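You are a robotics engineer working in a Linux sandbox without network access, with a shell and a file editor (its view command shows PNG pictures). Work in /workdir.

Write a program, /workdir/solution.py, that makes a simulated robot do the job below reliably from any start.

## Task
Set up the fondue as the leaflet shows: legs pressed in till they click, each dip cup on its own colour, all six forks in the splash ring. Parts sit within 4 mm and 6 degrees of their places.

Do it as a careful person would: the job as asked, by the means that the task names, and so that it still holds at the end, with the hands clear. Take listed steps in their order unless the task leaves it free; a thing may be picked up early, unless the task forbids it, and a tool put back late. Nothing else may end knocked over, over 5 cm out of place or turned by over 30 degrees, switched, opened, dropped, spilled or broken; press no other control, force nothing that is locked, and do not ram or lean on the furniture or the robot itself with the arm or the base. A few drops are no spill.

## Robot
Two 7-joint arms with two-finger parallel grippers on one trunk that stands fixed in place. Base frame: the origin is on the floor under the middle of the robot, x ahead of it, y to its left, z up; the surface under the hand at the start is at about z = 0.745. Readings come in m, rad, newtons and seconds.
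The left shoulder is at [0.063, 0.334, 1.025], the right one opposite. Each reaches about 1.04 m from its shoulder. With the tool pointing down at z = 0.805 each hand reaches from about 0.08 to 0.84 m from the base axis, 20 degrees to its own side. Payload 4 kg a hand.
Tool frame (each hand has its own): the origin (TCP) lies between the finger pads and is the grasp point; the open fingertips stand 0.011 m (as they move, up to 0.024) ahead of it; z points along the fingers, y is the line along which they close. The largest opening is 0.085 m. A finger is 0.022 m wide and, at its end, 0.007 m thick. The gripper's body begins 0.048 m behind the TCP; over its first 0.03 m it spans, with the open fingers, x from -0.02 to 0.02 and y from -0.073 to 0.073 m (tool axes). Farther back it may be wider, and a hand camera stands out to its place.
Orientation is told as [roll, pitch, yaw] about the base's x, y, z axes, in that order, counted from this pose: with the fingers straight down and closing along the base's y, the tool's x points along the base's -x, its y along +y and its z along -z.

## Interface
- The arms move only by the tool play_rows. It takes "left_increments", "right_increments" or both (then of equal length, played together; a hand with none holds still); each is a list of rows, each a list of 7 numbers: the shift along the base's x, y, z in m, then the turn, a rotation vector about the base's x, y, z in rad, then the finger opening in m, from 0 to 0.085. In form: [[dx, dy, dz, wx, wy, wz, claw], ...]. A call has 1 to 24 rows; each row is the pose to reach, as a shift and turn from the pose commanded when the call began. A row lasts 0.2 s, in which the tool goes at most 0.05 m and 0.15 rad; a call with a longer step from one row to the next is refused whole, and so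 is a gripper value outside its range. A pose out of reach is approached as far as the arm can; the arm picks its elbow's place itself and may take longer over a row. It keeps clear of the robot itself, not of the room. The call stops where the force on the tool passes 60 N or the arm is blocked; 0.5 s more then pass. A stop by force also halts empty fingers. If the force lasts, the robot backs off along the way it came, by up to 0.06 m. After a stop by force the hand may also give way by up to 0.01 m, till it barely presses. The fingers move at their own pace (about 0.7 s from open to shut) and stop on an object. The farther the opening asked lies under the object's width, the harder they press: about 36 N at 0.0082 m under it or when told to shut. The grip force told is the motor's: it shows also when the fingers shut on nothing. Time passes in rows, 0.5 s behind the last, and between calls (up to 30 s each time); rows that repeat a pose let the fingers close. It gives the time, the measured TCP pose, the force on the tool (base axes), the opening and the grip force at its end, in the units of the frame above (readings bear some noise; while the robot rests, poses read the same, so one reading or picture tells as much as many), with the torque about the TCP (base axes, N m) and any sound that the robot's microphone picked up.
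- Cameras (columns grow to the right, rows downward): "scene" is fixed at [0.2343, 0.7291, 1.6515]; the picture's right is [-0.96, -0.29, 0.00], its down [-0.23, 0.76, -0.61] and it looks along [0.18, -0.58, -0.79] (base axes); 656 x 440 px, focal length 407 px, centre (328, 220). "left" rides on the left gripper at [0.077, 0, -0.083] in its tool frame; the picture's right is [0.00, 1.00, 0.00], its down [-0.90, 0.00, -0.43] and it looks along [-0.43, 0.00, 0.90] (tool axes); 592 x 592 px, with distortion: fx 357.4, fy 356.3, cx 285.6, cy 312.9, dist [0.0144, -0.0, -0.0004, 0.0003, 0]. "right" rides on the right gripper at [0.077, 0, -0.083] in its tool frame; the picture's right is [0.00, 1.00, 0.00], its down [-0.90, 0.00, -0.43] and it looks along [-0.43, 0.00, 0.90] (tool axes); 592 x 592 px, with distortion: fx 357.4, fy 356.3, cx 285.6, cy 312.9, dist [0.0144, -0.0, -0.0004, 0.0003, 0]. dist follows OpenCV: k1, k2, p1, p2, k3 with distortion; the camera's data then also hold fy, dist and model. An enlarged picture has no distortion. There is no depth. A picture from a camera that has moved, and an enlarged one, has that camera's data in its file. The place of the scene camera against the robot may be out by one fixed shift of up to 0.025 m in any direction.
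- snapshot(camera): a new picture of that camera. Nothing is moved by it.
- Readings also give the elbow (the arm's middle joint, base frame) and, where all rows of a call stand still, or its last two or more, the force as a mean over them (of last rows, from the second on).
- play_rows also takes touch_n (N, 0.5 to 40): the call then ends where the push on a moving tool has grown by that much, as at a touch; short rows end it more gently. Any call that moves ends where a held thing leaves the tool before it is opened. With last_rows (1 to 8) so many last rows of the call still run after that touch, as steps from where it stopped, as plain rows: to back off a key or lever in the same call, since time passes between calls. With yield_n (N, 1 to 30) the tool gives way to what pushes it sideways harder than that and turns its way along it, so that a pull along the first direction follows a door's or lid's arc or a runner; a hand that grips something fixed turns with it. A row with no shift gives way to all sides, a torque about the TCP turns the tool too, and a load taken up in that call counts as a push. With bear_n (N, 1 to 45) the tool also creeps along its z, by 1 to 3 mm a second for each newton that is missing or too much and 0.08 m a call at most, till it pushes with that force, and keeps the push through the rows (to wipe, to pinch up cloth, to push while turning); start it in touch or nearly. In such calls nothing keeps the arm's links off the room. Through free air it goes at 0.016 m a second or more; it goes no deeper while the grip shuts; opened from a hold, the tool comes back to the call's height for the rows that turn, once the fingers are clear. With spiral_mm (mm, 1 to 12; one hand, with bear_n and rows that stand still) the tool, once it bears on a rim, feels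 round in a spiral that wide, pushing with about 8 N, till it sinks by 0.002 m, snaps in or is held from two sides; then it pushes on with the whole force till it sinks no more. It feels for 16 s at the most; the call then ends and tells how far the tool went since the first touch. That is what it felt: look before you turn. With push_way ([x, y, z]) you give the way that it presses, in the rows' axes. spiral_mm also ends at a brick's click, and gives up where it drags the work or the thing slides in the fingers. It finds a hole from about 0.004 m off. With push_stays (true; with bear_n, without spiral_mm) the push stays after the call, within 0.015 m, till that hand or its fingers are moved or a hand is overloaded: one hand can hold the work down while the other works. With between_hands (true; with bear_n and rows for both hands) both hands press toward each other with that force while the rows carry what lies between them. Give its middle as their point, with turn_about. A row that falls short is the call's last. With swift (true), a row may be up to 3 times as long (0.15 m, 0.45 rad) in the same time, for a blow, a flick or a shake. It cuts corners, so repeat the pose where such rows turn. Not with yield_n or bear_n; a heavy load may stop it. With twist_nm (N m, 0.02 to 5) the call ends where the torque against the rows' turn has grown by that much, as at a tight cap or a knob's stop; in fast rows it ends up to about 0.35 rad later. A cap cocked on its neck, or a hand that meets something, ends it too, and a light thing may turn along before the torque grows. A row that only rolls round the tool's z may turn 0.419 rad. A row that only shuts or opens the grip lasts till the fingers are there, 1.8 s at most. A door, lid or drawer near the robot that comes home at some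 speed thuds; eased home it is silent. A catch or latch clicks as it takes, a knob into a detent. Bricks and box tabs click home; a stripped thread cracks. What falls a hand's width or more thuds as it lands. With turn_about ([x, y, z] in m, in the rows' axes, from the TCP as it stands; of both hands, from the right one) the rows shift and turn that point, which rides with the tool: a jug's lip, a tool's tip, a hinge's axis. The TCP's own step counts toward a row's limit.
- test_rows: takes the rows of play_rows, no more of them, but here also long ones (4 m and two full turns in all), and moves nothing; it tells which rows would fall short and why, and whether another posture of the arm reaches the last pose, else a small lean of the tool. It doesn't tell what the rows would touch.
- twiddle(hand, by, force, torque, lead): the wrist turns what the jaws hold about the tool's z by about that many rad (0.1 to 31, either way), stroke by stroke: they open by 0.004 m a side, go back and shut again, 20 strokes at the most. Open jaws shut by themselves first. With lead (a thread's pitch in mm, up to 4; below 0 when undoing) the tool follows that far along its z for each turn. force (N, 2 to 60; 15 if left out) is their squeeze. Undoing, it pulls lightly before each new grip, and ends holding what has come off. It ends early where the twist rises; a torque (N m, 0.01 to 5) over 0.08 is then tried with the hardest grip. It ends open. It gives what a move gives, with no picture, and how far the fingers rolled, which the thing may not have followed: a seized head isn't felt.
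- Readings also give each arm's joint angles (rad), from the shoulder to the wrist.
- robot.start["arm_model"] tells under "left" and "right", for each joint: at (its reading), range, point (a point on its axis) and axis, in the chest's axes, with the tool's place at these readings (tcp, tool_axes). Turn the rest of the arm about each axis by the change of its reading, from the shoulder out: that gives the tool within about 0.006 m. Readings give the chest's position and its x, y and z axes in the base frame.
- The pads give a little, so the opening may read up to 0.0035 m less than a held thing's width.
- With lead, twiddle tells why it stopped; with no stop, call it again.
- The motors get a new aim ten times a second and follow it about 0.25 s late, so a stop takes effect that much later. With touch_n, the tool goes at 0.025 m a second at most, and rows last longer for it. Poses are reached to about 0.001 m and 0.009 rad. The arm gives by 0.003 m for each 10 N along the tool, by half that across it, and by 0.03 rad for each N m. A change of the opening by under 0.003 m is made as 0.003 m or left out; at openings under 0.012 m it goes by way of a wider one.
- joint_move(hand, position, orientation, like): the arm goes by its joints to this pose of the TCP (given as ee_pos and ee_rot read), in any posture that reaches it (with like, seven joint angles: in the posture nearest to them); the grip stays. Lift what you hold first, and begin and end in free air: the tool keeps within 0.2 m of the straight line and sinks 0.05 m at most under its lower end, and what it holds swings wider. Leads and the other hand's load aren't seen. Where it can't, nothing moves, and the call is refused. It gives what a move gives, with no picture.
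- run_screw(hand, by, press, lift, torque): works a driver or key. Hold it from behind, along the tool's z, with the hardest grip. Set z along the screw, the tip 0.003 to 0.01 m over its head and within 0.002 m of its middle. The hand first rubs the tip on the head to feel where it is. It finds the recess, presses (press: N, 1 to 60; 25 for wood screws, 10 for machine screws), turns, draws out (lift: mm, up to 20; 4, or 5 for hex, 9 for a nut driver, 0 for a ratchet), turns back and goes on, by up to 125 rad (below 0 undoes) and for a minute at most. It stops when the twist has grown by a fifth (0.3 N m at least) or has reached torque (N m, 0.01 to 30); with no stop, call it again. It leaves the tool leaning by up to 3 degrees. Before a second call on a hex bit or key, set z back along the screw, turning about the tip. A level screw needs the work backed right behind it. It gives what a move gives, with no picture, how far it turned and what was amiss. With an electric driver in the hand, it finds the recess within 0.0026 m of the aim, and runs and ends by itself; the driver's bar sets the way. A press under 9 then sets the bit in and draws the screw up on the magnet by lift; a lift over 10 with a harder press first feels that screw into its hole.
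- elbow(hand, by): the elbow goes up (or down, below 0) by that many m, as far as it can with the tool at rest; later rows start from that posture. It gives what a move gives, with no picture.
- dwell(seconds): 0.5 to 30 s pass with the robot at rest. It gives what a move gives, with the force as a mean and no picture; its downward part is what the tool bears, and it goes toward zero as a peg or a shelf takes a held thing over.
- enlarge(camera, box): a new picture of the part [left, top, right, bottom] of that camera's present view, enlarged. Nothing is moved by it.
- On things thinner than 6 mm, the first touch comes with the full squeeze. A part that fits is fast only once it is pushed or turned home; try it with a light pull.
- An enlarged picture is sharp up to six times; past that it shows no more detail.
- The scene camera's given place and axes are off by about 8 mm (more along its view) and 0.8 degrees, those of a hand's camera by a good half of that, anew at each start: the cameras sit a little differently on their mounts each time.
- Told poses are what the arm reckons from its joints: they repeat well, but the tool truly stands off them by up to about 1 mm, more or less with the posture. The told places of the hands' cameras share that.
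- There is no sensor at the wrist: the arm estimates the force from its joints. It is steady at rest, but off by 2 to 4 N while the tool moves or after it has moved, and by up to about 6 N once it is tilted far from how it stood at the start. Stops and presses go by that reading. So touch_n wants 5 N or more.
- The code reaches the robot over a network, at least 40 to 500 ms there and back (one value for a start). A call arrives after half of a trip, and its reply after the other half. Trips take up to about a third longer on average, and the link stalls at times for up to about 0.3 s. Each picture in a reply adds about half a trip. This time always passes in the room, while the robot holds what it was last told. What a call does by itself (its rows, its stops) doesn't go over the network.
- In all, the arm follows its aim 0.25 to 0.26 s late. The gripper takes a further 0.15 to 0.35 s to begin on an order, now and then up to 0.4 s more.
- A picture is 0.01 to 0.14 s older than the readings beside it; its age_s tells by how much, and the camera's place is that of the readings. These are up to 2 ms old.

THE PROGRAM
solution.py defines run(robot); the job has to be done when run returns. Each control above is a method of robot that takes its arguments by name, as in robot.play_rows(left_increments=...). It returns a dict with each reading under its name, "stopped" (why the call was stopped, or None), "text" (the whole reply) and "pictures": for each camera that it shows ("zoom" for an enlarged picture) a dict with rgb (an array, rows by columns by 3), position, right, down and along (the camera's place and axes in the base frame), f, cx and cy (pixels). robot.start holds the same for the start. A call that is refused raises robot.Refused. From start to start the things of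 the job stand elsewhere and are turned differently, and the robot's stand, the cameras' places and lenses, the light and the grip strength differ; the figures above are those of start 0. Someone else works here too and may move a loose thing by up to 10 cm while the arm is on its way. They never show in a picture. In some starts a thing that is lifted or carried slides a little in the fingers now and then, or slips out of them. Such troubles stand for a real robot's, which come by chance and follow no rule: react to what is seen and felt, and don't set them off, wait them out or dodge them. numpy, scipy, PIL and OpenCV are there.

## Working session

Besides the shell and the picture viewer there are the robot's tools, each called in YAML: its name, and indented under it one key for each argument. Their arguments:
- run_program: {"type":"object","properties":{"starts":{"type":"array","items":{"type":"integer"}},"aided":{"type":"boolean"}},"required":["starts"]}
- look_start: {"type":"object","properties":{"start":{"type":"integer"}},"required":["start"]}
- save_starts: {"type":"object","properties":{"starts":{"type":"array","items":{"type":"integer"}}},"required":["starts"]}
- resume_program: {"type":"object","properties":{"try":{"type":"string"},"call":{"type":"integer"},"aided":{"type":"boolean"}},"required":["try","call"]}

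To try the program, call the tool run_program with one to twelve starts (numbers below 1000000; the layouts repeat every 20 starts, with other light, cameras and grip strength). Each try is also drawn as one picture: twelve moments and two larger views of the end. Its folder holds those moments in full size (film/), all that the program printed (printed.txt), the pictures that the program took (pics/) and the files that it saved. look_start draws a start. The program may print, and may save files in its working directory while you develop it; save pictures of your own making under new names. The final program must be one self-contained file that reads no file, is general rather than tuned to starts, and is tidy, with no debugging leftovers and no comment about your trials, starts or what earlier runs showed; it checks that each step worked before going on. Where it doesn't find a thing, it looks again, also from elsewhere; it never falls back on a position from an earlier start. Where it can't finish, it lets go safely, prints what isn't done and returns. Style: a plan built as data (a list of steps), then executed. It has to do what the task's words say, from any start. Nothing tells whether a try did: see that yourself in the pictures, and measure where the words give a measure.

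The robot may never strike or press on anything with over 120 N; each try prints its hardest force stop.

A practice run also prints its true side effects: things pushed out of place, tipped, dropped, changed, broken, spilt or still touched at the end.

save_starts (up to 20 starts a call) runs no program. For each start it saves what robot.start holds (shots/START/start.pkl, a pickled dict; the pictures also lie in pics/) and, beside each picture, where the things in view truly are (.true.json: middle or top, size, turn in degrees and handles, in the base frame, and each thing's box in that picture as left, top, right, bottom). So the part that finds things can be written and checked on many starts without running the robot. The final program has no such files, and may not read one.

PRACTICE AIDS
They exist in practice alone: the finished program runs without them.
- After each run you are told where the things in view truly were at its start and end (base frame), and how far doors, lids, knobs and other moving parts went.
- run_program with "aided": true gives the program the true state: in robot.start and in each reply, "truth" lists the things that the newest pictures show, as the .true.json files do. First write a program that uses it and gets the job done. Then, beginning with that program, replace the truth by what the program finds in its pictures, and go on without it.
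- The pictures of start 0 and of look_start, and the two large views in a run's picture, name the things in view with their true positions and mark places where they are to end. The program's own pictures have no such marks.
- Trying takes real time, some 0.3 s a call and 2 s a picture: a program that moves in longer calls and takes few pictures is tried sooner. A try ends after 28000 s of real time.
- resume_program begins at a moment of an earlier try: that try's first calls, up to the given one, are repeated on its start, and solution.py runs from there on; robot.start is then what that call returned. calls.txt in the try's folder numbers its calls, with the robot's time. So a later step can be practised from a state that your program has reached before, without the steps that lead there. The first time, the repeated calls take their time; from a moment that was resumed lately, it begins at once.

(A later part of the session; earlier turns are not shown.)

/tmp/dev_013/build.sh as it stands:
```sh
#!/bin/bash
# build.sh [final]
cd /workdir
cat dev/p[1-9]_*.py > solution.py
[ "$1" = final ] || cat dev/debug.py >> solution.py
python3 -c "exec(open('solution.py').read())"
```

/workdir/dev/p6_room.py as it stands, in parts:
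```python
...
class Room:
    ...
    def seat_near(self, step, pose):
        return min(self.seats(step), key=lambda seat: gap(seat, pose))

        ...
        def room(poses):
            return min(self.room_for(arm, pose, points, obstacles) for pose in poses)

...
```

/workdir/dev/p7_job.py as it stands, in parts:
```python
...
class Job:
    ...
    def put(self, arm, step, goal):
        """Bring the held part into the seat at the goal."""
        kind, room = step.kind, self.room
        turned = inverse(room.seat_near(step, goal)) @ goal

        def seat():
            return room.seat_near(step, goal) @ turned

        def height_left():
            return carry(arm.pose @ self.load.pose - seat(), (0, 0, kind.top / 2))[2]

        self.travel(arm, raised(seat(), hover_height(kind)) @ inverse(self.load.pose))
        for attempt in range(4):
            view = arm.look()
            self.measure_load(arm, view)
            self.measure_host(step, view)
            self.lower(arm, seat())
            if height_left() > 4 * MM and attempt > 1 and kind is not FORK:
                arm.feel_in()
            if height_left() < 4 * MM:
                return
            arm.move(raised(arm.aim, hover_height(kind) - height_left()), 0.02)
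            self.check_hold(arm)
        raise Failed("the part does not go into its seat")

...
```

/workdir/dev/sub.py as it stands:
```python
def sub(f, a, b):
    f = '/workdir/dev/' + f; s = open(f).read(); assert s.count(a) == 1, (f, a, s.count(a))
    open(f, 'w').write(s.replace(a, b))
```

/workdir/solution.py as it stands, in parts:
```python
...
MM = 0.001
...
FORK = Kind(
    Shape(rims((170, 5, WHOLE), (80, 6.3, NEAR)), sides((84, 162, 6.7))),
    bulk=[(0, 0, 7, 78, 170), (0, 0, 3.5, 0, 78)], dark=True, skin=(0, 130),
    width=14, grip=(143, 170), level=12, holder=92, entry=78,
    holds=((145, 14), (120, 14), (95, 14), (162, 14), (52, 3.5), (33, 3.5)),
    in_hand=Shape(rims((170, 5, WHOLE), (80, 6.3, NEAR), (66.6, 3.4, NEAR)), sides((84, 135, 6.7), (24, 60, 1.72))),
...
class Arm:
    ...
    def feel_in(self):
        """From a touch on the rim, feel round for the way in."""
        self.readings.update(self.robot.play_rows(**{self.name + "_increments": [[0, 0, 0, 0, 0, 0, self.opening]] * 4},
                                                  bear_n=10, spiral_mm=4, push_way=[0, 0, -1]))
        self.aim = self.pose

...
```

```bash
cd /workdir && cat dev/p1_base.py dev/p2_parts.py dev/p4_arm.py
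```

```text
"""Set up the fondue set as its leaflet shows.

The hand cameras are first calibrated on the board and the table is surveyed. Each part
is then found by fitting its known edges to the pictures, measured again in the hand,
lowered into its seat by feel and checked by eye.
"""
from collections import Counter, namedtuple
from copy import copy
from dataclasses import dataclass, field, replace
from functools import lru_cache
from itertools import permutations, product

import cv2
import numpy as np
from numpy.linalg import inv as inverse
from scipy.ndimage import gaussian_filter, maximum_filter
from scipy.optimize import least_squares
from scipy.spatial.transform import Rotation

MM = 0.001
DEG = np.pi / 180
UP = np.array([0.0, 0.0, 1.0])
TABLE = 0.745


class Failed(Exception):
    """A step did not work out."""


# ---------------------------------------------------------------- poses (4 x 4 matrices)

def frame(position=(0, 0, 0), axes=np.eye(3)):
    pose = np.eye(4)
    pose[:3, :3], pose[:3, 3] = axes, position
    return pose


def turn(vector):
    return Rotation.from_rotvec(vector).as_matrix()


def upright(x, y, z, yaw=0.0):
    c, s = np.cos(yaw), np.sin(yaw)
    return frame((x, y, z), [[c, -s, 0], [s, c, 0], [0, 0, 1]])


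def raised(pose, height):
    return frame((0, 0, height)) @ pose


def carry(pose, points):
    return np.asarray(points) @ pose[:3, :3].T + pose[:3, 3]


def nudge(pose, change, pivot):
    """Shift a pose by change[:3] and turn it by change[3:] about the pivot frame's origin and axes."""
    return pivot @ frame(change[:3], turn(change[3:])) @ inverse(pivot) @ pose


def difference(pose, start):
    """The shift and the rotation vector that lead from start to pose."""
    return pose[:3, 3] - start[:3, 3], Rotation.from_matrix(pose[:3, :3] @ start[:3, :3].T).as_rotvec()


def gap(a, b):
    return np.linalg.norm(a[:2, 3] - b[:2, 3])


def likeness(a, b):
    """1 for equal poses, down to 0 for poses that are 0.1 m or about 1 rad apart."""
    return max(0, 1 - np.abs((a - b) * (1, 1, 1, 10)).max())


def yaw_of(pose):
    return np.arctan2(pose[1, 0], pose[0, 0])


def tilt_of(pose):
    return np.arccos(np.clip(pose[2, 2], -1, 1))


def wrap(angle, period=2 * np.pi):
    return (angle + period / 2) % period - period / 2


def unit(vectors):
    return vectors / np.maximum(np.linalg.norm(vectors, axis=-1, keepdims=True), 1e-12)


def around(count, radius, first=0.0):
    angles = first + 2 * np.pi * np.arange(count) / count
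    return list(zip(radius * np.cos(angles), radius * np.sin(angles)))


def turns(count):
    return [upright(0, 0, 0, 2 * np.pi * index / count) for index in range(count)]


# ---------------------------------------------------------------- the hand

FINGERS_DOWN = np.diag([-1.0, 1.0, -1.0])
CAMERA = frame((0.077, 0, -0.083), unit(np.array([[0, 1, 0], [-0.903, 0, -0.43], [-0.43, 0, 0.903]])).T)
WIDEST = 0.085


def hand_axes(yaw, lean=0.0):
    """Fingers down, turned by yaw, then leant about their closing line toward the camera's side."""
    return turn(yaw * UP) @ turn((0, -lean, 0)) @ FINGERS_DOWN


def fingertip(opening):
    """How far the fingertips stand ahead of the TCP: they swing on links."""
    link = 0.0575
    return link * np.sqrt(1 - (opening / 2 / link - 0.1) ** 2) - 0.0332


def finger_blocks(opening):
    """Convex blocks round the two fingers and their links, as points in the tool frame."""
    pad, tip = opening / 2, fingertip(opening)
    finger = [(0.011, pad, pad + 0.007, tip), (0.011, pad, pad + 0.012, tip - 0.008),
              (0.011, pad, pad + 0.016, tip - 0.022), (0.011, pad, pad + 0.019, tip - 0.038)]
    links = [(0.014, pad + 0.006, pad + 0.022, tip - 0.028), (0.020, pad, pad + 0.036, tip - 0.048),
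             (0.020, 0.004, 0.070, -0.066)]
    return [np.array([(sx * x, side * y, z) for x, inner, outer, z in slices
                      for y in (inner, outer) for sx in (-1, 0, 1)])
            for slices in (finger, links) for side in (-1, 1)]


@lru_cache(maxsize=None)
def hand_points(opening):
    """Points on and between the fingers, and on the gripper's body, the wrist and the camera."""
    between = [(x, 0, fingertip(opening) - back) for x in (-0.011, 0.011) for back in (0, 0.02, 0.04)]
    body = [(x, y, z) for z in np.arange(-0.08, -0.35, -0.03) for x, y in around(8, 0.045)]
    camera = [(x, y, z) for x, z in ((0.058, -0.072), (0.092, -0.062), (0.105, -0.09)) for y in (-0.02, 0, 0.02)]
    return np.vstack(finger_blocks(opening) + [between, body, camera])


# ---------------------------------------------------------------- the parts

# Which arc of a circle shows: its middle against the eye's side, and half its length from above and from below.
WHOLE, NEAR, FAR = (0, np.pi, np.pi), (0, 1.35, 1.35), (np.pi, 1.35, 1.35)
TOP, BOTTOM, MOUTH, BASE = (0, np.pi, 1.5), (0, 1.5, np.pi), (0, np.pi, 0), (0, 0, np.pi)


@dataclass
class Shape:
    """The edges by which a thing is seen, in mm, in its own frame (origin under its axis)."""
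    circles: list = field(default_factory=list)  # x, y, z, radius, the arc that shows
    rods: list = field(default_factory=list)     # one end, other end, radius (two if it tapers)
    lines: list = field(default_factory=list)    # one end, other end
    wall: tuple = None                           # height and radius of a wall that may hide the rods and lines

    def plus(self, circles):
        return replace(self, circles=self.circles + circles)

    @property
    def round(self):
        """The edges that look the same however the thing is turned."""
        return Shape([circle for circle in self.circles if circle[:2] == (0, 0)],
                     [rod for rod in self.rods if rod[0][:2] == (0, 0)])

    @property
    def marks(self):
        """The edges that tell how the thing is turned."""
        return Shape([circle for circle in self.circles if circle[:2] != (0, 0)],
                     [rod for rod in self.rods if rod[0][:2] != (0, 0)], self.lines, self.wall)

    def clear_of_wall(self, points, eyes):
        if not self.wall:
            return True
        height, radius = self.wall
        sight = eyes[:, None] - points
        passing = points + sight * (height - points[..., 2:]) / np.maximum(sight[..., 2:], 1)
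        return np.linalg.norm(passing[..., :2], axis=2, keepdims=True) > radius

    def outline(self, eyes, density=1.0):
        """Edge points and their directions (eyes x points x 3) as seen from each eye; no direction if hidden."""
        eyes = np.atleast_2d(eyes) / MM
        points, ways = [], []
        for x, y, z, radius, (middle, above, below) in self.circles:
            count = max(6, int(density * min(16 + 1.6 * radius, 90) * (1 if max(above, below) > 2 else 0.5)))
            bearing = np.arctan2(eyes[:, 1:2] - y, eyes[:, :1] - x) + middle
            spread = np.where(eyes[:, 2:] > z, above, below)
            angles = bearing + spread * np.linspace(-1, 1, count) * (1 - 1 / count)
            cos, sin = np.cos(angles), np.sin(angles)
            points.append(np.stack([x + radius * cos, y + radius * sin, z + 0 * cos], -1))
            ways.append(np.stack([-sin, cos, 0 * cos], -1) * (spread[..., None] > 0))
        for start, end, *radii in self.rods + [(*line, 0) for line in self.lines]:
            axis = np.subtract(end, start)
            count = max(3, int(density * min(np.linalg.norm(axis) / 2.5, 30)))
            middle, radius = np.linspace(start, end, count), np.linspace(radii[0], radii[-1], count)[:, None]
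            side = np.cross(unit(axis), eyes - start)[:, None]
            side, shown = unit(side), np.linalg.norm(side, axis=2, keepdims=True) > 2 * radius
            for sign in (-1, 1) if radii[0] else (1,):
                points.append(middle + sign * radius * side)
                way = unit(axis + sign * (radii[-1] - radii[0]) * side)
                ways.append(way * (shown & self.clear_of_wall(points[-1], eyes)))
        return np.concatenate(points, 1) * MM, np.concatenate(ways, 1)


@dataclass(frozen=True, eq=False)
class Kind:
    """A kind of part. Lengths are in mm, in the part's own frame."""
    shape: Shape
    bulk: list               # upright cylinders that enclose it: x, y, radius, bottom, top
    folds: int = 0           # in how many turns about its axis it looks the same; 0 if round
    dark: bool = False
    skin: tuple = (0, 0)     # radius and height of a circle that shows its colour
    width: float = 0         # across the grip
    grip: tuple = (0, 0)     # the lowest and highest level that the pads cover
    wall: float = 0          # radius of the wall that is pinched; 0 if it is taken across its middle
    bearings: tuple = tuple(range(0, 360, 15))  # where a finger may stand, in degrees
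    sway: float = 0          # how far it may tilt sideways between the pads, in rad
    level: float = 0         # how high above the table it stands before the job
    holder: float = 0        # height of the rack or block that it then stands in
    entry: float = 13        # how far it sinks into its seat
    leeway: float = 3.5      # how far off its seat it should be left at most
    in_hand: Shape = None    # its edges as the hand that holds it sees them, if they differ
    all_round: Shape = None  # its edges from any side, should it fall
    holds: tuple = ()        # levels at which it can then be taken, each with its width there
    lies_at: float = 90      # its tilt when it lies on its side, in degrees

    @property
    def top(self):
        return max(cylinder[4] for cylinder in self.bulk) * MM

    @property
    def core(self):
        return self.bulk[0][2] * MM

    @property
    def middle(self):
        return frame((0, 0, np.mean(self.bulk[0][3:]) * MM))

    @property
    def radius(self):
        return max(np.hypot(x, y) + radius for x, y, radius, _, _ in self.bulk) * MM

    def blocks(self, margin=0):
        return [MM * np.array([(x + dx, y + dy, z) for dx, dy in around(16, radius + margin)
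                               for z in (bottom - margin, top + margin)]) for x, y, radius, bottom, top in self.bulk]


def rims(*circles):
    return [(0, 0, *circle) for circle in circles]


def sides(*rods):
    return [((0, 0, bottom), (0, 0, top), *radii) for bottom, top, *radii in rods]


BOARD_TOP = 21
LEG_SHOULDER = 68
CUP_SEATS = [(122, 50), (-122, 50), (122, -50), (-122, -50)]
LEG_SEATS = around(3, 76, 90 * DEG)
SLEEVES = around(6, 46)
HOLLOWS = [(0, 0, 29.7)] + [(x, y, 22.7) for x, y in CUP_SEATS] + [(x, y, 7.3) for x, y in LEG_SEATS]

HOLLOW = Shape(rims((BOARD_TOP, 22.7, WHOLE)))
BOARD = Kind(
    Shape([(x, y, BOARD_TOP, radius, WHOLE) for x, y, radius in HOLLOWS],
          lines=[((-148, y, BOARD_TOP), (148, y, BOARD_TOP)) for y in (-98, 98)]
          + [((x, -86, BOARD_TOP), (x, 86, BOARD_TOP)) for x in (-160, 160)]),
    bulk=[], folds=1)
BURNER = Kind(
    Shape(rims((33.6, 28.9, WHOLE), (32.7, 25.7, FAR), (34, 26.2, NEAR))),
    bulk=[(0, 0, 29, 0, 34)], skin=(27.6, 33.7), width=58, grip=(18, 34), holds=((22, 58), (12, 58)),
    all_round=Shape(rims((33.6, 28.9, TOP), (33.4, 26, MOUTH), (0.3, 28.7, BOTTOM)), sides((3, 31, 28.9))))
REGULATOR = Kind(
    Shape(rims((10, 29, FAR), (8, 29, NEAR), (20.6, 11.4, WHOLE), (20.6, 13.6, FAR))
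          + [(x, y, 10.1, 2.95, WHOLE) for x, y in around(12, 21.6)]),
    bulk=[(0, 0, 29, 0, 10), (0, 0, 14, 10, 21)], folds=12, dark=True, skin=(27, 10),
    width=27.5, grip=(11.8, 21), entry=7, holds=((6, 58),),
    all_round=Shape(rims((10, 29, TOP), (0, 29, BOTTOM), (20.6, 13.6, MOUTH), (20.6, 11.4, MOUTH), (0, 11.4, BASE))))
LEG = Kind(
    Shape(rims((68, 6.9, WHOLE), (68, 3.5, NEAR), (80, 1.5, WHOLE)), sides((15, 66, 6.9), (69.5, 76, 3.5))),
    bulk=[(0, 0, 7, 0, 68), (0, 0, 3.5, 68, 80)], dark=True, skin=(0, 45),
    width=14, grip=(38, 68), level=4, holder=15.5, holds=((52, 14), (34, 14), (14, 14)),
    in_hand=Shape(rims((68, 6.9, NEAR), (68, 3.5, NEAR), (80, 1.5, WHOLE), (2, 6.9, NEAR)),
                  sides((4, 34, 6.8), (69.5, 76, 3.5))),
    all_round=Shape(rims((68, 6.9, TOP), (1, 6.6, BOTTOM), (80, 1.5, TOP)), sides((4, 66, 6.9), (69.5, 76, 3.5))))
CUP_RIM = Shape(rims((40.2, 26.95, WHOLE), (40.2, 23.45, WHOLE)))
CUP = Kind(
    CUP_RIM, bulk=[(0, 0, 27, 0, 40)], skin=(21, 37), width=53, grip=(25, 40), sway=0.15,
    holds=((30, 52), (12, 45)), lies_at=83, in_hand=CUP_RIM.plus(rims((0, 21.3, NEAR))),
    all_round=Shape(rims((40.2, 26.95, TOP), (40.2, 23.45, MOUTH), (0, 21.7, BOTTOM)),
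                    sides((2, 14, 21.9), (18, 38, 22.4, 26.5))))
POT_RING = Kind(
    Shape(rims((11.2, 60.1, FAR), (0.5, 60.1, NEAR), (0, 52, FAR), (9.8, 52, NEAR))
          + [(x, y, z, radius, half) for x, y in LEG_SEATS
             for z, radius, half in ((11.3, 9.5, FAR), (0, 9.5, NEAR), (11.3, 5.6, WHOLE))]),
    bulk=[(0, 0, 60, 0, 12)] + [(x, y, 9.5, 0, 12) for x, y in LEG_SEATS], folds=3, dark=True, skin=(57, 11.3),
    width=8.5, grip=(2, 12), wall=56, bearings=tuple(lug + off for lug in (90, 210, 330) for off in (35, 60, 85)))
POT_RIM_AND_HANDLE = Shape(
    rims((84.5, 63.7, WHOLE), (84.5, 66.5, WHOLE)),
    rods=[((92, 0, 63.4), (138, 0, 63.4), 10.9)] + 3 * [((70, 0, 63.4), (81, 0, 63.4), 6.9)],
    lines=2 * [((82, -4, 70), (82, 4, 70))], wall=(84.5, 67))
POT = Kind(
    POT_RIM_AND_HANDLE, bulk=[(0, 0, 67, 0, 85)] + [(x, 0, 13, 51, 74) for x in range(80, 140, 14)], folds=1,
    skin=(65.2, 84.5), width=4.5, grip=(53, 85), wall=65.5, bearings=tuple(range(30, 331, 15)), entry=8, leeway=1.4,
    in_hand=POT_RIM_AND_HANDLE.plus(rims((10.5, 58.3, FAR), (14.8, 63.5, FAR), (13.5, 66.7, NEAR))))
SPLASH_RING = Kind(
    Shape(rims((10, 68, WHOLE), (22.8, 25.75, WHOLE), (22.8, 28.3, FAR))
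          + [(x, y, z, radius, WHOLE) for x, y in SLEEVES for z, radius in ((17.2, 4.5), (18.7, 5.9))]),
    bulk=[(0, 0, 68, 0, 10), (0, 0, 29, 10, 23)], folds=6, skin=(60, 10), width=57, grip=(12, 23),
    bearings=tuple(range(30, 360, 60)), entry=8, leeway=1.9)
FORK = Kind(
    Shape(rims((170, 5, WHOLE), (80, 6.3, NEAR)), sides((84, 162, 6.7))),
    bulk=[(0, 0, 7, 78, 170), (0, 0, 3.5, 0, 78)], dark=True, skin=(0, 130),
    width=14, grip=(143, 170), level=12, holder=92, entry=78,
    holds=((145, 14), (120, 14), (95, 14), (162, 14), (52, 3.5), (33, 3.5)),
    in_hand=Shape(rims((170, 5, WHOLE), (80, 6.3, NEAR), (66.6, 3.4, NEAR)), sides((84, 135, 6.7), (24, 60, 1.72))),
    all_round=Shape(rims((170, 5, TOP), (80, 6.3, BOTTOM)), sides((84, 162, 6.7), (68, 78, 3.4), (24, 64, 1.72))))
LEAFLET = Shape(lines=[((0, -205, 5), (0, 205, 5)), ((48, -195, 88), (48, 195, 88))]
                + [((0, y, 5), (140, y, 247)) for y in (-210.5, 210.5)])


# ---------------------------------------------------------------- the arms

UPPER_ARM, FOREARM, WRIST = 0.4208, 0.3143, 0.3095
ARM_RADIUS = 0.05
EASY_JOINTS = np.array([(-2.0, 2.0), (-0.7, 1.8), (-1, 1), (0.3, 2.48), (-1.9, 1.9), (0.15, 1.98), (-2.8, 2.9)])
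HALF_TURN = np.diag([-1.0, -1.0, 1.0])


def spin_and_bend(spin, bend):
    cs, ss, cb, sb = np.cos(spin), np.sin(spin), np.cos(bend), np.sin(bend)
    return np.array([[cs * cb, -ss, cs * sb], [ss * cb, cs, ss * sb], [-sb, 0, cb]])


class Arm:
    """One arm with its gripper and camera. side is 1 for the left one and -1 for the right."""

    def __init__(self, robot, readings, name, side):
        self.robot, self.readings, self.name, self.side = robot, readings, name, side
        self.shoulder = np.array([0.06, 0.33 * side, 1.025])
        self.error = np.zeros(3)  # how far the tool stands from where the arm reckons it to be
        self.aim, self.opening, self.mount = self.pose, WIDEST, CAMERA

    @property
    def pose(self):
        axes = Rotation.from_euler("xyz", self.readings[self.name + "_ee_rot"]).as_matrix()
        return frame(self.readings[self.name + "_ee_pos"] + self.error, axes @ FINGERS_DOWN)

    @property
    def width(self):
        return self.readings[self.name + "_gripper_width"]

    @property
    def stopped(self):
        return bool(self.readings["stopped"])

    @property
    def heard_click(self):
        return "snap" in self.readings["text"]

    @property
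    def felt_slip(self):
        return "left the tool" in self.readings["text"]

    def posture(self, pose):
        """The joint angles that reach the pose with the elbow straight up, clear of the wall."""
        x, y, z = pose[:3, 3] - WRIST * pose[:3, 2] - self.shoulder
        heading = np.arctan2(y, x)
        bend = (x * x + y * y + z * z - UPPER_ARM ** 2 - FOREARM ** 2) / (2 * UPPER_ARM * FOREARM)
        elbow = np.arccos(np.clip(bend, -1, 1))
        lift = np.arctan2(np.hypot(x, y), z) - np.arctan2(FOREARM * np.sin(elbow), UPPER_ARM + FOREARM * np.cos(elbow))
        wrist = spin_and_bend(heading, lift + elbow).T @ pose[:3, :3] @ HALF_TURN
        return np.array([-self.side * heading, lift, 0, elbow, self.side * np.arctan2(wrist[1, 2], wrist[0, 2]),
                         np.arccos(np.clip(wrist[2, 2], -1, 1)), self.side * np.arctan2(wrist[2, 1], -wrist[2, 0])])

    def tool_at(self, joints):
        upper = spin_and_bend(-self.side * joints[0], joints[1])
        fore = upper @ spin_and_bend(0, joints[3])
        axes = fore @ spin_and_bend(self.side * joints[4], joints[5]) @ spin_and_bend(self.side * joints[6] + np.pi, 0)
        return frame(self.shoulder + UPPER_ARM * upper[:, 2] + FOREARM * fore[:, 2] + WRIST * axes[:, 2], axes)

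    def forearm(self, pose):
        """Points along the forearm, from the wrist to the elbow, with the tool at the pose."""
        spin, lift = self.posture(pose)[:2]
        elbow = self.shoulder + UPPER_ARM * spin_and_bend(-self.side * spin, lift)[:, 2]
        return np.linspace(pose[:3, 3] - WRIST * pose[:3, 2], elbow, 12)

    def ease(self, pose):
        """How far (rad) the joints stay from their limits at the pose; below 0 if it is out of reach."""
        joints = self.posture(pose)
        return min((joints - EASY_JOINTS[:, 0]).min(), (EASY_JOINTS[:, 1] - joints).min())

    def within_reach(self, pose):
        """The pose, moved toward or away from the shoulder and if need be leant less, till the arm reaches it."""
        outward, righting = unit((pose[:3, 3] - self.shoulder) * (1, 1, 0)), np.cross(UP, pose[:3, 2])
        changes = product(np.arange(-0.3, 0.15, 0.01), np.linspace(0, 1, 7))
        for shift, share in sorted(changes, key=lambda change: abs(change[0]) + 0.3 * change[1]):
            changed = frame(pose[:3, 3] + shift * outward, turn(share * righting) @ pose[:3, :3])
            if self.ease(changed) >= 0:
                return changed
        return None

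    def facing(self, x, y, z, twist=0.4, back=0.0):
        """A pose with the fingers down, turned by twist from the one whose camera looks along the arm."""
        heading = np.arctan2(y - self.shoulder[1], x - self.shoulder[0])
        return self.within_reach(frame((x, y, z), hand_axes(heading + self.side * twist)) @ frame((back, 0, 0)))

    def swing_path(self, start, goal):
        first, last = self.posture(start), self.posture(goal)
        return [self.tool_at(joints) for joints in np.linspace(first, last, 3 + int(np.abs(last - first).max() / 0.05))]

    def swing(self, goal, splits=2):
        """Go to the goal by the joints; in halves if that is refused, and at last in a straight line."""
        angles = Rotation.from_matrix(goal[:3, :3] @ FINGERS_DOWN).as_euler("xyz")
        try:
            self.readings.update(self.robot.joint_move(
                hand=self.name, position=(goal[:3, 3] - self.error).tolist(), orientation=angles.tolist(),
                like=self.posture(goal).tolist()))
        except self.robot.Refused:
            halfway = self.tool_at((self.posture(self.aim) + self.posture(goal)) / 2)
            return all(self.swing(pose, splits - 1) for pose in (halfway, goal)) if splits else self.move(goal)
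        return self.arrived(goal)

    def move(self, goal, step=0.04, **feel):
        """Go straight to the goal in rows of that length. Tells whether it got there."""
        shift, rotation = difference(goal, self.aim)
        count = int(np.ceil(max(np.linalg.norm(shift) / step, np.linalg.norm(rotation) / 0.1, 1)))
        for done in range(0, count, 24):
            rows = [[*(shift * row / count), *(rotation * row / count), self.opening]
                    for row in range(1, min(count - done, 24) + 1)]
            self.readings.update(self.robot.play_rows(**{self.name + "_increments": np.array(rows).tolist()}, **feel))
            if self.stopped:
                break
        return self.arrived(goal)

    def arrived(self, goal):
        there = not self.stopped and np.linalg.norm(self.pose[:3, 3] - goal[:3, 3]) < 4 * MM
        self.aim = goal if there else self.pose
        return there

    def feel_in(self):
        """From a touch on the rim, feel round for the way in."""
        self.readings.update(self.robot.play_rows(**{self.name + "_increments": [[0, 0, 0, 0, 0, 0, self.opening]] * 4},
                                                  bear_n=10, spiral_mm=4, push_way=[0, 0, -1]))
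        self.aim = self.pose

    def grip(self, opening):
        self.opening = min(opening, WIDEST)
        self.move(self.aim)

    def release(self, opening):
        """Open the fingers; the arm then stays where it is, however hard it pressed."""
        self.grip(opening)
        self.aim = self.pose

    def view_of(self, picture):
        """The hand's place is told best by the arm, its axes by the picture."""
        left, _, right = np.linalg.svd(np.array([picture["right"], picture["down"], picture["along"]]).T)
        return View(picture, frame(self.pose[:3, 3], left @ right @ CAMERA[:3, :3].T), self.mount, self.width)

    def look(self):
        return self.view_of(self.robot.snapshot(camera=self.name)["pictures"][self.name])

    def look_closely(self, view, points):
        """An enlarged view of the points, given the plain view from where the hand stands."""
        pixels = np.clip(view.project(points), 0, view.size)
        side = int(np.clip(np.ptp(pixels, axis=0).max() + 24, 100, min(view.size)))
        corner = np.clip((pixels.min(0) + pixels.max(0) - side) / 2, 0, np.subtract(view.size, side)).astype(int)
        box = [*corner.tolist(), *(corner + side).tolist()]
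        return self.view_of(self.robot.enlarge(camera=self.name, box=box)["pictures"]["zoom"])
```

```bash
cd /workdir && python3 - <<'E'
import sys; sys.path.insert(0,'dev')
from sub import sub
sub('p7_job.py','''        turned = inverse(room.seat_near(step, goal)) @ goal
''','''        turned = inverse(room.seat_near(step, goal)) @ goal
        low_enough = (7 if step.clicks else 4) * MM  # a leg first stops on its catch
''')
sub('p7_job.py','''            if height_left() > 4 * MM and attempt > 1 and kind is not FORK:
                arm.feel_in()
            if height_left() < 4 * MM:
''','''            if height_left() > low_enough and attempt > 1 and kind is not FORK:
                arm.feel_in()
            if height_left() < low_enough:
''')
E
cat dev/build.sh; dev/build.sh final; md5sum solution.py; cat dev/p[1-9]*.py | awk 'length>120' | wc -l; python3 -m py_compile solution.py && echo ok; diff <(cat keep/dev_030/p7_job.py) dev/p7_job.py; cat dev/p6_room.py
```

```text
#!/bin/bash
# build.sh [final]
cd /workdir
cat $(LC_ALL=C ls dev/p[1-9]*.py) > solution.py
[ "$1" = final ] || cat dev/debug.py >> solution.py
python3 -c "exec(open('solution.py').read())"
0a69c04c6b12582e9ff1c95d9f32c119  solution.py
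0
ok
307a308
>         low_enough = (7 if step.clicks else 4) * MM  # a leg first stops on its catch
321c322
<             if height_left() > 4 * MM and attempt > 1 and kind is not FORK:
---
>             if height_left() > low_enough and attempt > 1 and kind is not FORK:
323c324
<             if height_left() < 4 * MM:
---
>             if height_left() < low_enough:


# ---------------------------------------------------------------- the plan

@dataclass(frozen=True)
class Step:
    """Put one part in its seat. Lengths are in mm."""
    name: str
    kind: Kind
    host: str                 # the part that takes it
    level: float              # height of its foot above the table
    spots: tuple = ((0, 0),)  # where it may go, in the host's frame
    yaw: float = 0.0          # how it is turned against the board
    colour: str = ""
    clicks: bool = False

    @property
    def sort(self):
        return self.kind, self.colour


PLAN = [
    Step("burner cup", BURNER, "board", 8),
    Step("flame regulator", REGULATOR, "burner cup", 35),
    *[Step(f"leg {number}", LEG, "board", 8, tuple(LEG_SEATS), clicks=True) for number in (1, 2, 3)],
    *[Step(f"{colour} dip cup", CUP, "board", 8, tuple(CUP_SEATS), colour=colour) for colour in TINTS],
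    Step("pot ring", POT_RING, "board", 76.7),
    Step("pot", POT, "pot ring", 81.8, yaw=20 * DEG),
    Step("splash ring", SPLASH_RING, "pot", 159.9),
    *[Step(f"fork {number}", FORK, "splash ring", 98.5, tuple(SLEEVES)) for number in range(1, 7)],
]


# ---------------------------------------------------------------- ways to hold a part

@dataclass
class Grasp:
    pose: np.ndarray  # of the tool in the part's frame
    width: float      # of the part between the pads
    opening: float    # of the fingers before and after
    cost: float = 0.0

    @property
    def hand(self):
        return hand_points(self.opening)


@dataclass
class Move:
    """A part, who takes it and how, and where it is set down."""
    cost: float = np.inf
    thing: Thing = None
    arm: Arm = None
    grasp: Grasp = None
    goal: np.ndarray = None
    to_seat: bool = False


def hover_height(kind):
    return kind.entry * MM + 0.025


def look_height(kind):
    return kind.top - kind.grip[0] * MM + 0.04


def lift_height(thing):
    return 0.08 if thing.fallen else max(thing.kind.top + 0.02, 0.06)


def tool_on(contact, axes, width, depth):
    """The tool's pose with its fingertips that deep past the contact point."""
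    return frame(contact - axes[:, 2] * (fingertip(width) - depth), axes)


def usual_grasps(kind):
    """The grasps from above on a standing part, with the pads on its grip."""
    grasps, width = [], kind.width * MM
    leans = DEG * np.array([0, 10, -10, 20, -20, 30])
    bearings = DEG * np.array(kind.bearings if kind.folds else [0])
    for lean, bearing, flip in product(leans, bearings, (1, -1) if kind.wall else (1,)):
        contact = MM * np.array([kind.wall * np.cos(bearing), kind.wall * np.sin(bearing), np.mean(kind.grip)])
        depth = (np.ptp(kind.grip) / 2 * MM - 0.011 * abs(np.sin(lean))) / np.cos(lean)
        tool = tool_on(contact, hand_axes(bearing + flip * np.pi / 2, lean), width, depth)
        handle_out_of_sight = 1 - np.cos(yaw_of(tool)) if kind.folds == 1 else 0
        grasps.append(Grasp(tool, width, width + 0.02, abs(lean) * (8 if kind.wall else 2.5) + handle_out_of_sight))
    return grasps


def rescue_grasps(kind, holds):
    """The grasps across a round part's axis from any direction, for one that has fallen or is hemmed in."""
    grasps = []
    leans, depths, slacks = DEG * np.arange(0, 360, 15), MM * np.array([9, 5, 1, -3.5]), MM * np.array([7, 3])
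    for (rank, (level, width)), lean, depth, slack in product(enumerate(MM * np.array(holds)), leans, depths, slacks):
        bite = depth * abs(np.sin(lean)) + 0.011 * abs(np.cos(lean))
        if bite > 4 * MM:
            tool = tool_on(level * UP, hand_axes(0, lean), width, depth)
            cost = 0.5 * rank + 150 * (9 * MM - depth) + 400 * (7 * MM - slack)
            grasps.append(Grasp(tool, width, max(width, kind.width * MM) + 2 * slack, cost))
    return grasps


def end_grasps(kind):
    """The grasps by both ends, for a leg that lies too close to something for a finger to get between."""
    grasps = []
    for way, lean, aside in product((1, -1), DEG * np.array([0, 15, -15]), MM * np.array([0, 5, -5])):
        axes = turn((0, np.pi / 2, 0)) @ hand_axes(way * np.pi / 2, lean)
        tool = tool_on(np.array([0, aside, kind.top / 2]), axes, kind.top, 4.5 * MM - 0.011 * abs(np.sin(lean)))
        grasps.append(Grasp(tool, kind.top, WIDEST, 3 + 200 * abs(aside)))
    return grasps


# ---------------------------------------------------------------- what stands where

WALL_BESIDE_BOARD = 0.58
TRUNK_FRONT = 0.12
REACH_ACROSS = 0.27  # how far past the board's middle a hand stays clear of the other arm
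ABOVE_ALL = TABLE + 0.36
AT_SEAT = 0.02
MOUTH_DEPTH = 8.5 * MM
PLAY = 0.6 * MM
FAR_OFF, FAR_TURNED = 3.5 * MM, 4 * DEG


class Room:
    """The board with what has been put on it, the loose parts and what else is in the way."""

    def __init__(self, board):
        self.board = Thing(BOARD, board)
        self.placed = {"board": self.board}
        self.loose, self.holders, self.seat_colours = [], [], {}
        self.tried = []  # the arms and tool poses with which the present step has been tried
        x, self.middle = board[:2, 3]
        self.wall = self.middle - WALL_BESIDE_BOARD
        self.table = (x - 0.24, x + 0.46, self.wall, self.middle + 0.64)
        self.leaflet = upright(x + 0.27, self.middle, TABLE)

    @property
    def things(self):
        return [*self.placed.values(), *self.loose]

    def known_blocks(self):
        """Convex blocks round the leaflet and the parts that are accounted for."""
        leaflet = [(x, y, z) for x, z in ((0.006, 0.01), (0.155, 0.27), (0.17, 0.01)) for y in (-0.215, 0.215)]
        return [block for thing in self.things for block in thing.blocks()] + [carry(self.leaflet, leaflet)]

    def move_board(self, pose):
        change = pose @ inverse(self.board.pose)
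        for thing in self.placed.values():
            thing.pose = change @ thing.pose

    def seat(self, step, spot):
        """Where a part goes. The play in the stack on the board's middle is used to keep it centred."""
        host, board = self.placed[step.host].pose, self.board.pose
        centring = np.clip((board - host)[:2, 3] / 2, -PLAY, PLAY)
        base = upright(*host[:2, 3] + centring, TABLE, yaw_of(host if any(spot) else board))
        return base @ upright(*MM * np.array([*spot, step.level]), step.yaw)

    def seats(self, step):
        return [self.seat(step, spot) for spot in step.spots if self.seat_colours.get(spot, "") == step.colour]

    def seat_near(self, step, pose):
        return min(self.seats(step), key=lambda seat: gap(seat, pose))

    def free_seats(self, step):
        taken = [other.pose for other in self.placed.values() if other.kind is step.kind]
        return [seat for seat in self.seats(step) if all(gap(seat, pose) > AT_SEAT for pose in taken)]

    def seats_for(self, step, thing):
        """The free seat that the thing is in already, then the farthest, so that the way to the others stays open."""
        return sorted(self.free_seats(step), key=lambda seat: (gap(seat, thing.pose) > AT_SEAT, -gap(seat, thing.pose)))

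    def sits_right(self, step, thing):
        """Whether the thing is well within the task's limits of one of the step's seats. Early tries must do better."""
        kind, seat = thing.kind, self.seat_near(step, thing.pose)
        off = np.linalg.norm(carry(thing.pose - seat, (0, 0, kind.top / 2)))
        turned = abs(wrap(yaw_of(thing.pose) - yaw_of(seat), 2 * np.pi / kind.folds)) if kind.folds else 0
        leeway = min(FAR_OFF, (kind.leeway + len(self.tried) / 4) * MM)
        return off < leeway and max(turned, tilt_of(thing.pose)) < FAR_TURNED

    def settle(self, step, thing):
        self.loose.remove(thing)
        self.placed[step.name] = thing

    def missing(self):
        """How many parts of each sort are still needed and not accounted for."""
        needed = Counter(step.sort for step in PLAN if step.name not in self.placed)
        return needed - Counter(thing.sort for thing in self.loose)

    def note_holders(self):
        """Legs and forks that stand in a row tell where their rack and their block are."""
        for thing, other in permutations(self.loose, 2):
            in_row = thing.kind is other.kind and 0.04 < gap(thing.pose, other.pose) < 0.055
            if in_row and thing.kind.holder and not self.in_holder(thing):
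                dx, dy, _ = other.middle - thing.middle
                top = TABLE + thing.kind.holder * MM
                self.holders.append(Footprint(*thing.pose[:2, 3], np.arctan2(dy, dx), 0.023, 0.023, 0.002, top))

    def in_holder(self, thing):
        return any(np.linalg.norm(thing.pose[:2, 3] - holder[:2]) < 4 * MM for holder in self.holders)

    def obstacles(self, but=None):
        board = Footprint(*self.board.pose[:2, 3], yaw_of(self.board.pose), 0.148, 0.086, 0.012, TABLE + BOARD_TOP * MM)
        parts = [footprint for thing in self.things if thing is not but for footprint in thing.footprints()]
        return np.array([board, *self.holders, *parts])

    def clearances(self, points, obstacles):
        """How far each point stays from the obstacles, the leaflet, the wall and the robot's trunk."""
        x, y, yaw, half_length, half_width, radius, top = obstacles.T
        dx, dy, cos, sin = points[:, :1] - x, points[:, 1:2] - y, np.cos(yaw), np.sin(yaw)
        along, across = np.abs(dx * cos + dy * sin) - half_length, np.abs(dy * cos - dx * sin) - half_width
        beside = np.where(np.minimum(along, across) > 0, np.hypot(along, across), np.maximum(along, across)) - radius
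        x, y, z = carry(inverse(self.leaflet), points).T
        leaflet = np.max([z * np.sin(30 * DEG) - x * np.cos(30 * DEG), np.abs(y) - 0.215, z - 0.27], 0)
        return np.min([np.maximum(beside, points[:, 2:] - top).min(1, initial=1.0), leaflet,
                       points[:, 1] - self.wall, points[:, 0] - TRUNK_FRONT], 0)

    def clearance(self, points, obstacles):
        return self.clearances(points, obstacles).min()

    def room_for(self, arm, tool, points, obstacles):
        """How far the points, which ride with the tool, and the low end of the forearm stay from everything."""
        forearm = arm.forearm(tool)
        rooms = self.clearances(forearm[forearm[:, 2] < ABOVE_ALL], obstacles) - ARM_RADIUS
        return rooms.min(initial=self.clearance(carry(tool, points), obstacles))

    def way_out(self, thing):
        """The poses that a part passes before it is lifted: one that leans in a hole is stood up in it."""
        if thing.kind.holder and thing.fallen and tilt_of(thing.pose) < 45 * DEG:
            axis = carry(thing.pose, np.arange(0, thing.kind.top, MM)[:, None] * UP)
            sunk = axis[self.clearances(axis, self.obstacles(but=thing)) < -MOUTH_DEPTH]
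            if len(sunk):
                return [thing.pose, upright(*sunk[-1, :2], thing.pose[2, 3], yaw_of(thing.pose))]
        return [thing.pose]

    def within_side(self, arm, points):
        return (arm.side * (self.middle - points[..., 1])).max() < REACH_ACROSS

    def awkwardness(self, arm, tool, rise, hand, obstacles):
        """The cost of coming down from rise above to this pose; infinite if it cannot be done."""
        level = carry(tool, hand)[:, 2].min()
        if tool[2, 2] > -0.45 or abs(tool[2, 1]) > 0.3 or level < TABLE + MM:
            return np.inf
        ease = min(arm.ease(tool), arm.ease(raised(tool, rise)))
        if ease < 0 or not self.within_side(arm, carry(tool, [(0, 0, 0), (0, 0, -WRIST)])):
            return np.inf
        room = self.room_for(arm, tool, hand, obstacles[obstacles[:, -1] > level - 0.7 * MM])
        repeats = sum(likeness(tool, before) for used, before in self.tried if used is arm)
        if room < 0.7 * MM or repeats > 2.7:
            return np.inf
        crossing = max(0, -arm.side * tool[1, 3] - 0.1)
        roll = abs(arm.posture(tool)[6] - arm.posture(arm.aim)[6])
        return (8 * max(0, 1 - room / 0.02) ** 2 + 1.5 * max(0, 1 - ease / 0.3) ** 2 + 12 * crossing + 0.25 * roll
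                + 15 * abs(tool[2, 1]) + 6 * max(0, tool[2, 2] + 0.7) + 1.5 * repeats)

    def best_goal(self, arm, kind, grasp, goals, obstacles):
        """The handiest of the goals (each a cost and a pose) for a part that is held so, with its whole cost."""
        best = np.inf, None
        for cost, goal in goals:
            if cost < best[0]:
                cost += self.awkwardness(arm, goal @ grasp.pose, hover_height(kind), grasp.hand, obstacles)
                best = (cost, goal) if cost < best[0] else best
        return best

    def best_move(self, arms, thing, grasps, rolls, goals, obstacles):
        """The cheapest move to one of the goals. Each grasp may be turned by the rolls."""
        picks, way_out = [], self.way_out(thing)
        for (index, grasp), roll, arm in product(enumerate(grasps), rolls, arms):
            tool = thing.pose @ roll @ grasp.pose
            if tool[2, 2] < 0 and abs(tool[2, 1]) < 0.3:
                cost = sum(self.awkwardness(arm, pose @ roll @ grasp.pose, lift_height(thing), grasp.hand, obstacles)
                           for pose in way_out)
                picks.append((grasp.cost + cost, index, arm, roll))
        best, ends = Move(), {}
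        for cost, index, arm, roll in sorted(picks, key=lambda pick: pick[0]):
            if cost >= best.cost:
                break
            grasp = grasps[index]
            if (index, arm) not in ends:
                ends[index, arm] = self.best_goal(arm, thing.kind, grasp, goals, obstacles)
            more, goal = ends[index, arm]
            if cost + more < best.cost:
                best = Move(cost + more, thing, arm, replace(grasp, pose=roll @ grasp.pose), goal @ inverse(roll))
        return best

    def move_to_seat(self, arms, thing, seats, obstacles):
        """The best move straight into a seat. Of the parts that have fallen, only legs and forks can make it."""
        kind = thing.kind
        goals = [(20 * rank, seat @ turned) for rank, seat in enumerate(seats) for turned in turns(kind.folds or 24)]
        if thing.fallen:
            grasps = rescue_grasps(kind, kind.holds[:1]) if kind.holder else []
        else:
            grasps = usual_grasps(kind)
        move = self.best_move(arms, thing, grasps, turns(1 if kind.folds else 24), goals, obstacles)
        return replace(move, to_seat=True)

    def move_to_open(self, arms, thing, seats, obstacles):
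        """The best move to an open spot: to stand the part up there, or else to lay it ready for that."""
        kind = thing.kind
        grasps = rescue_grasps(kind, kind.holds) + (end_grasps(kind) if kind is LEG else [])

        def onward(thing, spot):
            if kind.holder:
                return self.move_to_seat(arms, thing, seats, obstacles)
            standing = [(0, upright(*spot, TABLE) @ turned) for turned in turns(12)]
            return self.best_move(arms, thing, grasps, turns(24), standing, obstacles)

        for spot in self.open_spots(thing, obstacles):
            move = Move() if kind.holder else onward(thing, spot)
            if move.cost == np.inf:
                lying = []
                for yaw in DEG * np.arange(0, 360, 45):
                    pose = tipped(kind, (*spot, 0), yaw, kind.lies_at * DEG)
                    pose = raised(pose, TABLE - lowest(kind, pose))
                    cost = onward(Thing(kind, pose), spot).cost
                    lying += [(cost, pose @ turned) for turned in turns(2)]
                move = self.best_move(arms, thing, grasps, turns(72), lying, obstacles)
            if move.cost < np.inf:
                return move
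        return Move()

    def open_spots(self, thing, obstacles):
        """The three best places on the bare table: with room round them, in easy reach and near the thing."""
        near_edge = self.table[0] + 0.04
        x, y = np.mgrid[near_edge + 0.1:0.72:0.02, self.wall + 0.18:self.middle + 0.52:0.02]
        points = np.stack([x.ravel(), y.ravel(), np.full(x.size, TABLE)], 1)
        room = self.clearances(points, obstacles + Footprint(0, 0, 0, 0, 0, 0, top=1)).reshape(x.shape)
        score = np.minimum(room, 0.12) - 0.05 * np.hypot(x - thing.middle[0], y - thing.middle[1]) - 0.1 * abs(x - 0.48)
        peaks = np.flatnonzero((score == maximum_filter(score, 7)) & (room > thing.kind.radius + 0.03))
        return points[peaks[np.argsort(-score.ravel()[peaks])[:3]], :2]

    def route(self, arm, goal, points):
        """Two poses, above the hand and above the goal, between which the points pass over everything."""
        obstacles = self.obstacles()

        def room(poses):
            return min(self.room_for(arm, pose, points, obstacles) for pose in poses)

        ends, routes = (arm.aim, goal), []
        for level in TABLE + np.arange(0.10, 0.46, 0.02):
            tops = [arm.within_reach(raised(end, max(0, level - carry(end, points)[:, 2].min()))) for end in ends]
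            if all(top is not None for top in tops):
                spare = min(room(arm.swing_path(*tops)) - min(0.03, room(tops) if level > TABLE + 0.3 else 1), *[
                    room(np.linspace(end, top, 8)) - min(0.03, room([end])) + 2 * MM for end, top in zip(ends, tops)])
                if spare >= 0:
                    return tops
                routes.append((spare, tops))
        spare, tops = max(routes, key=lambda route: route[0], default=(-1, None))
        if spare < -0.02:
            raise Failed("there is no free way for the hand")
        return tops
```

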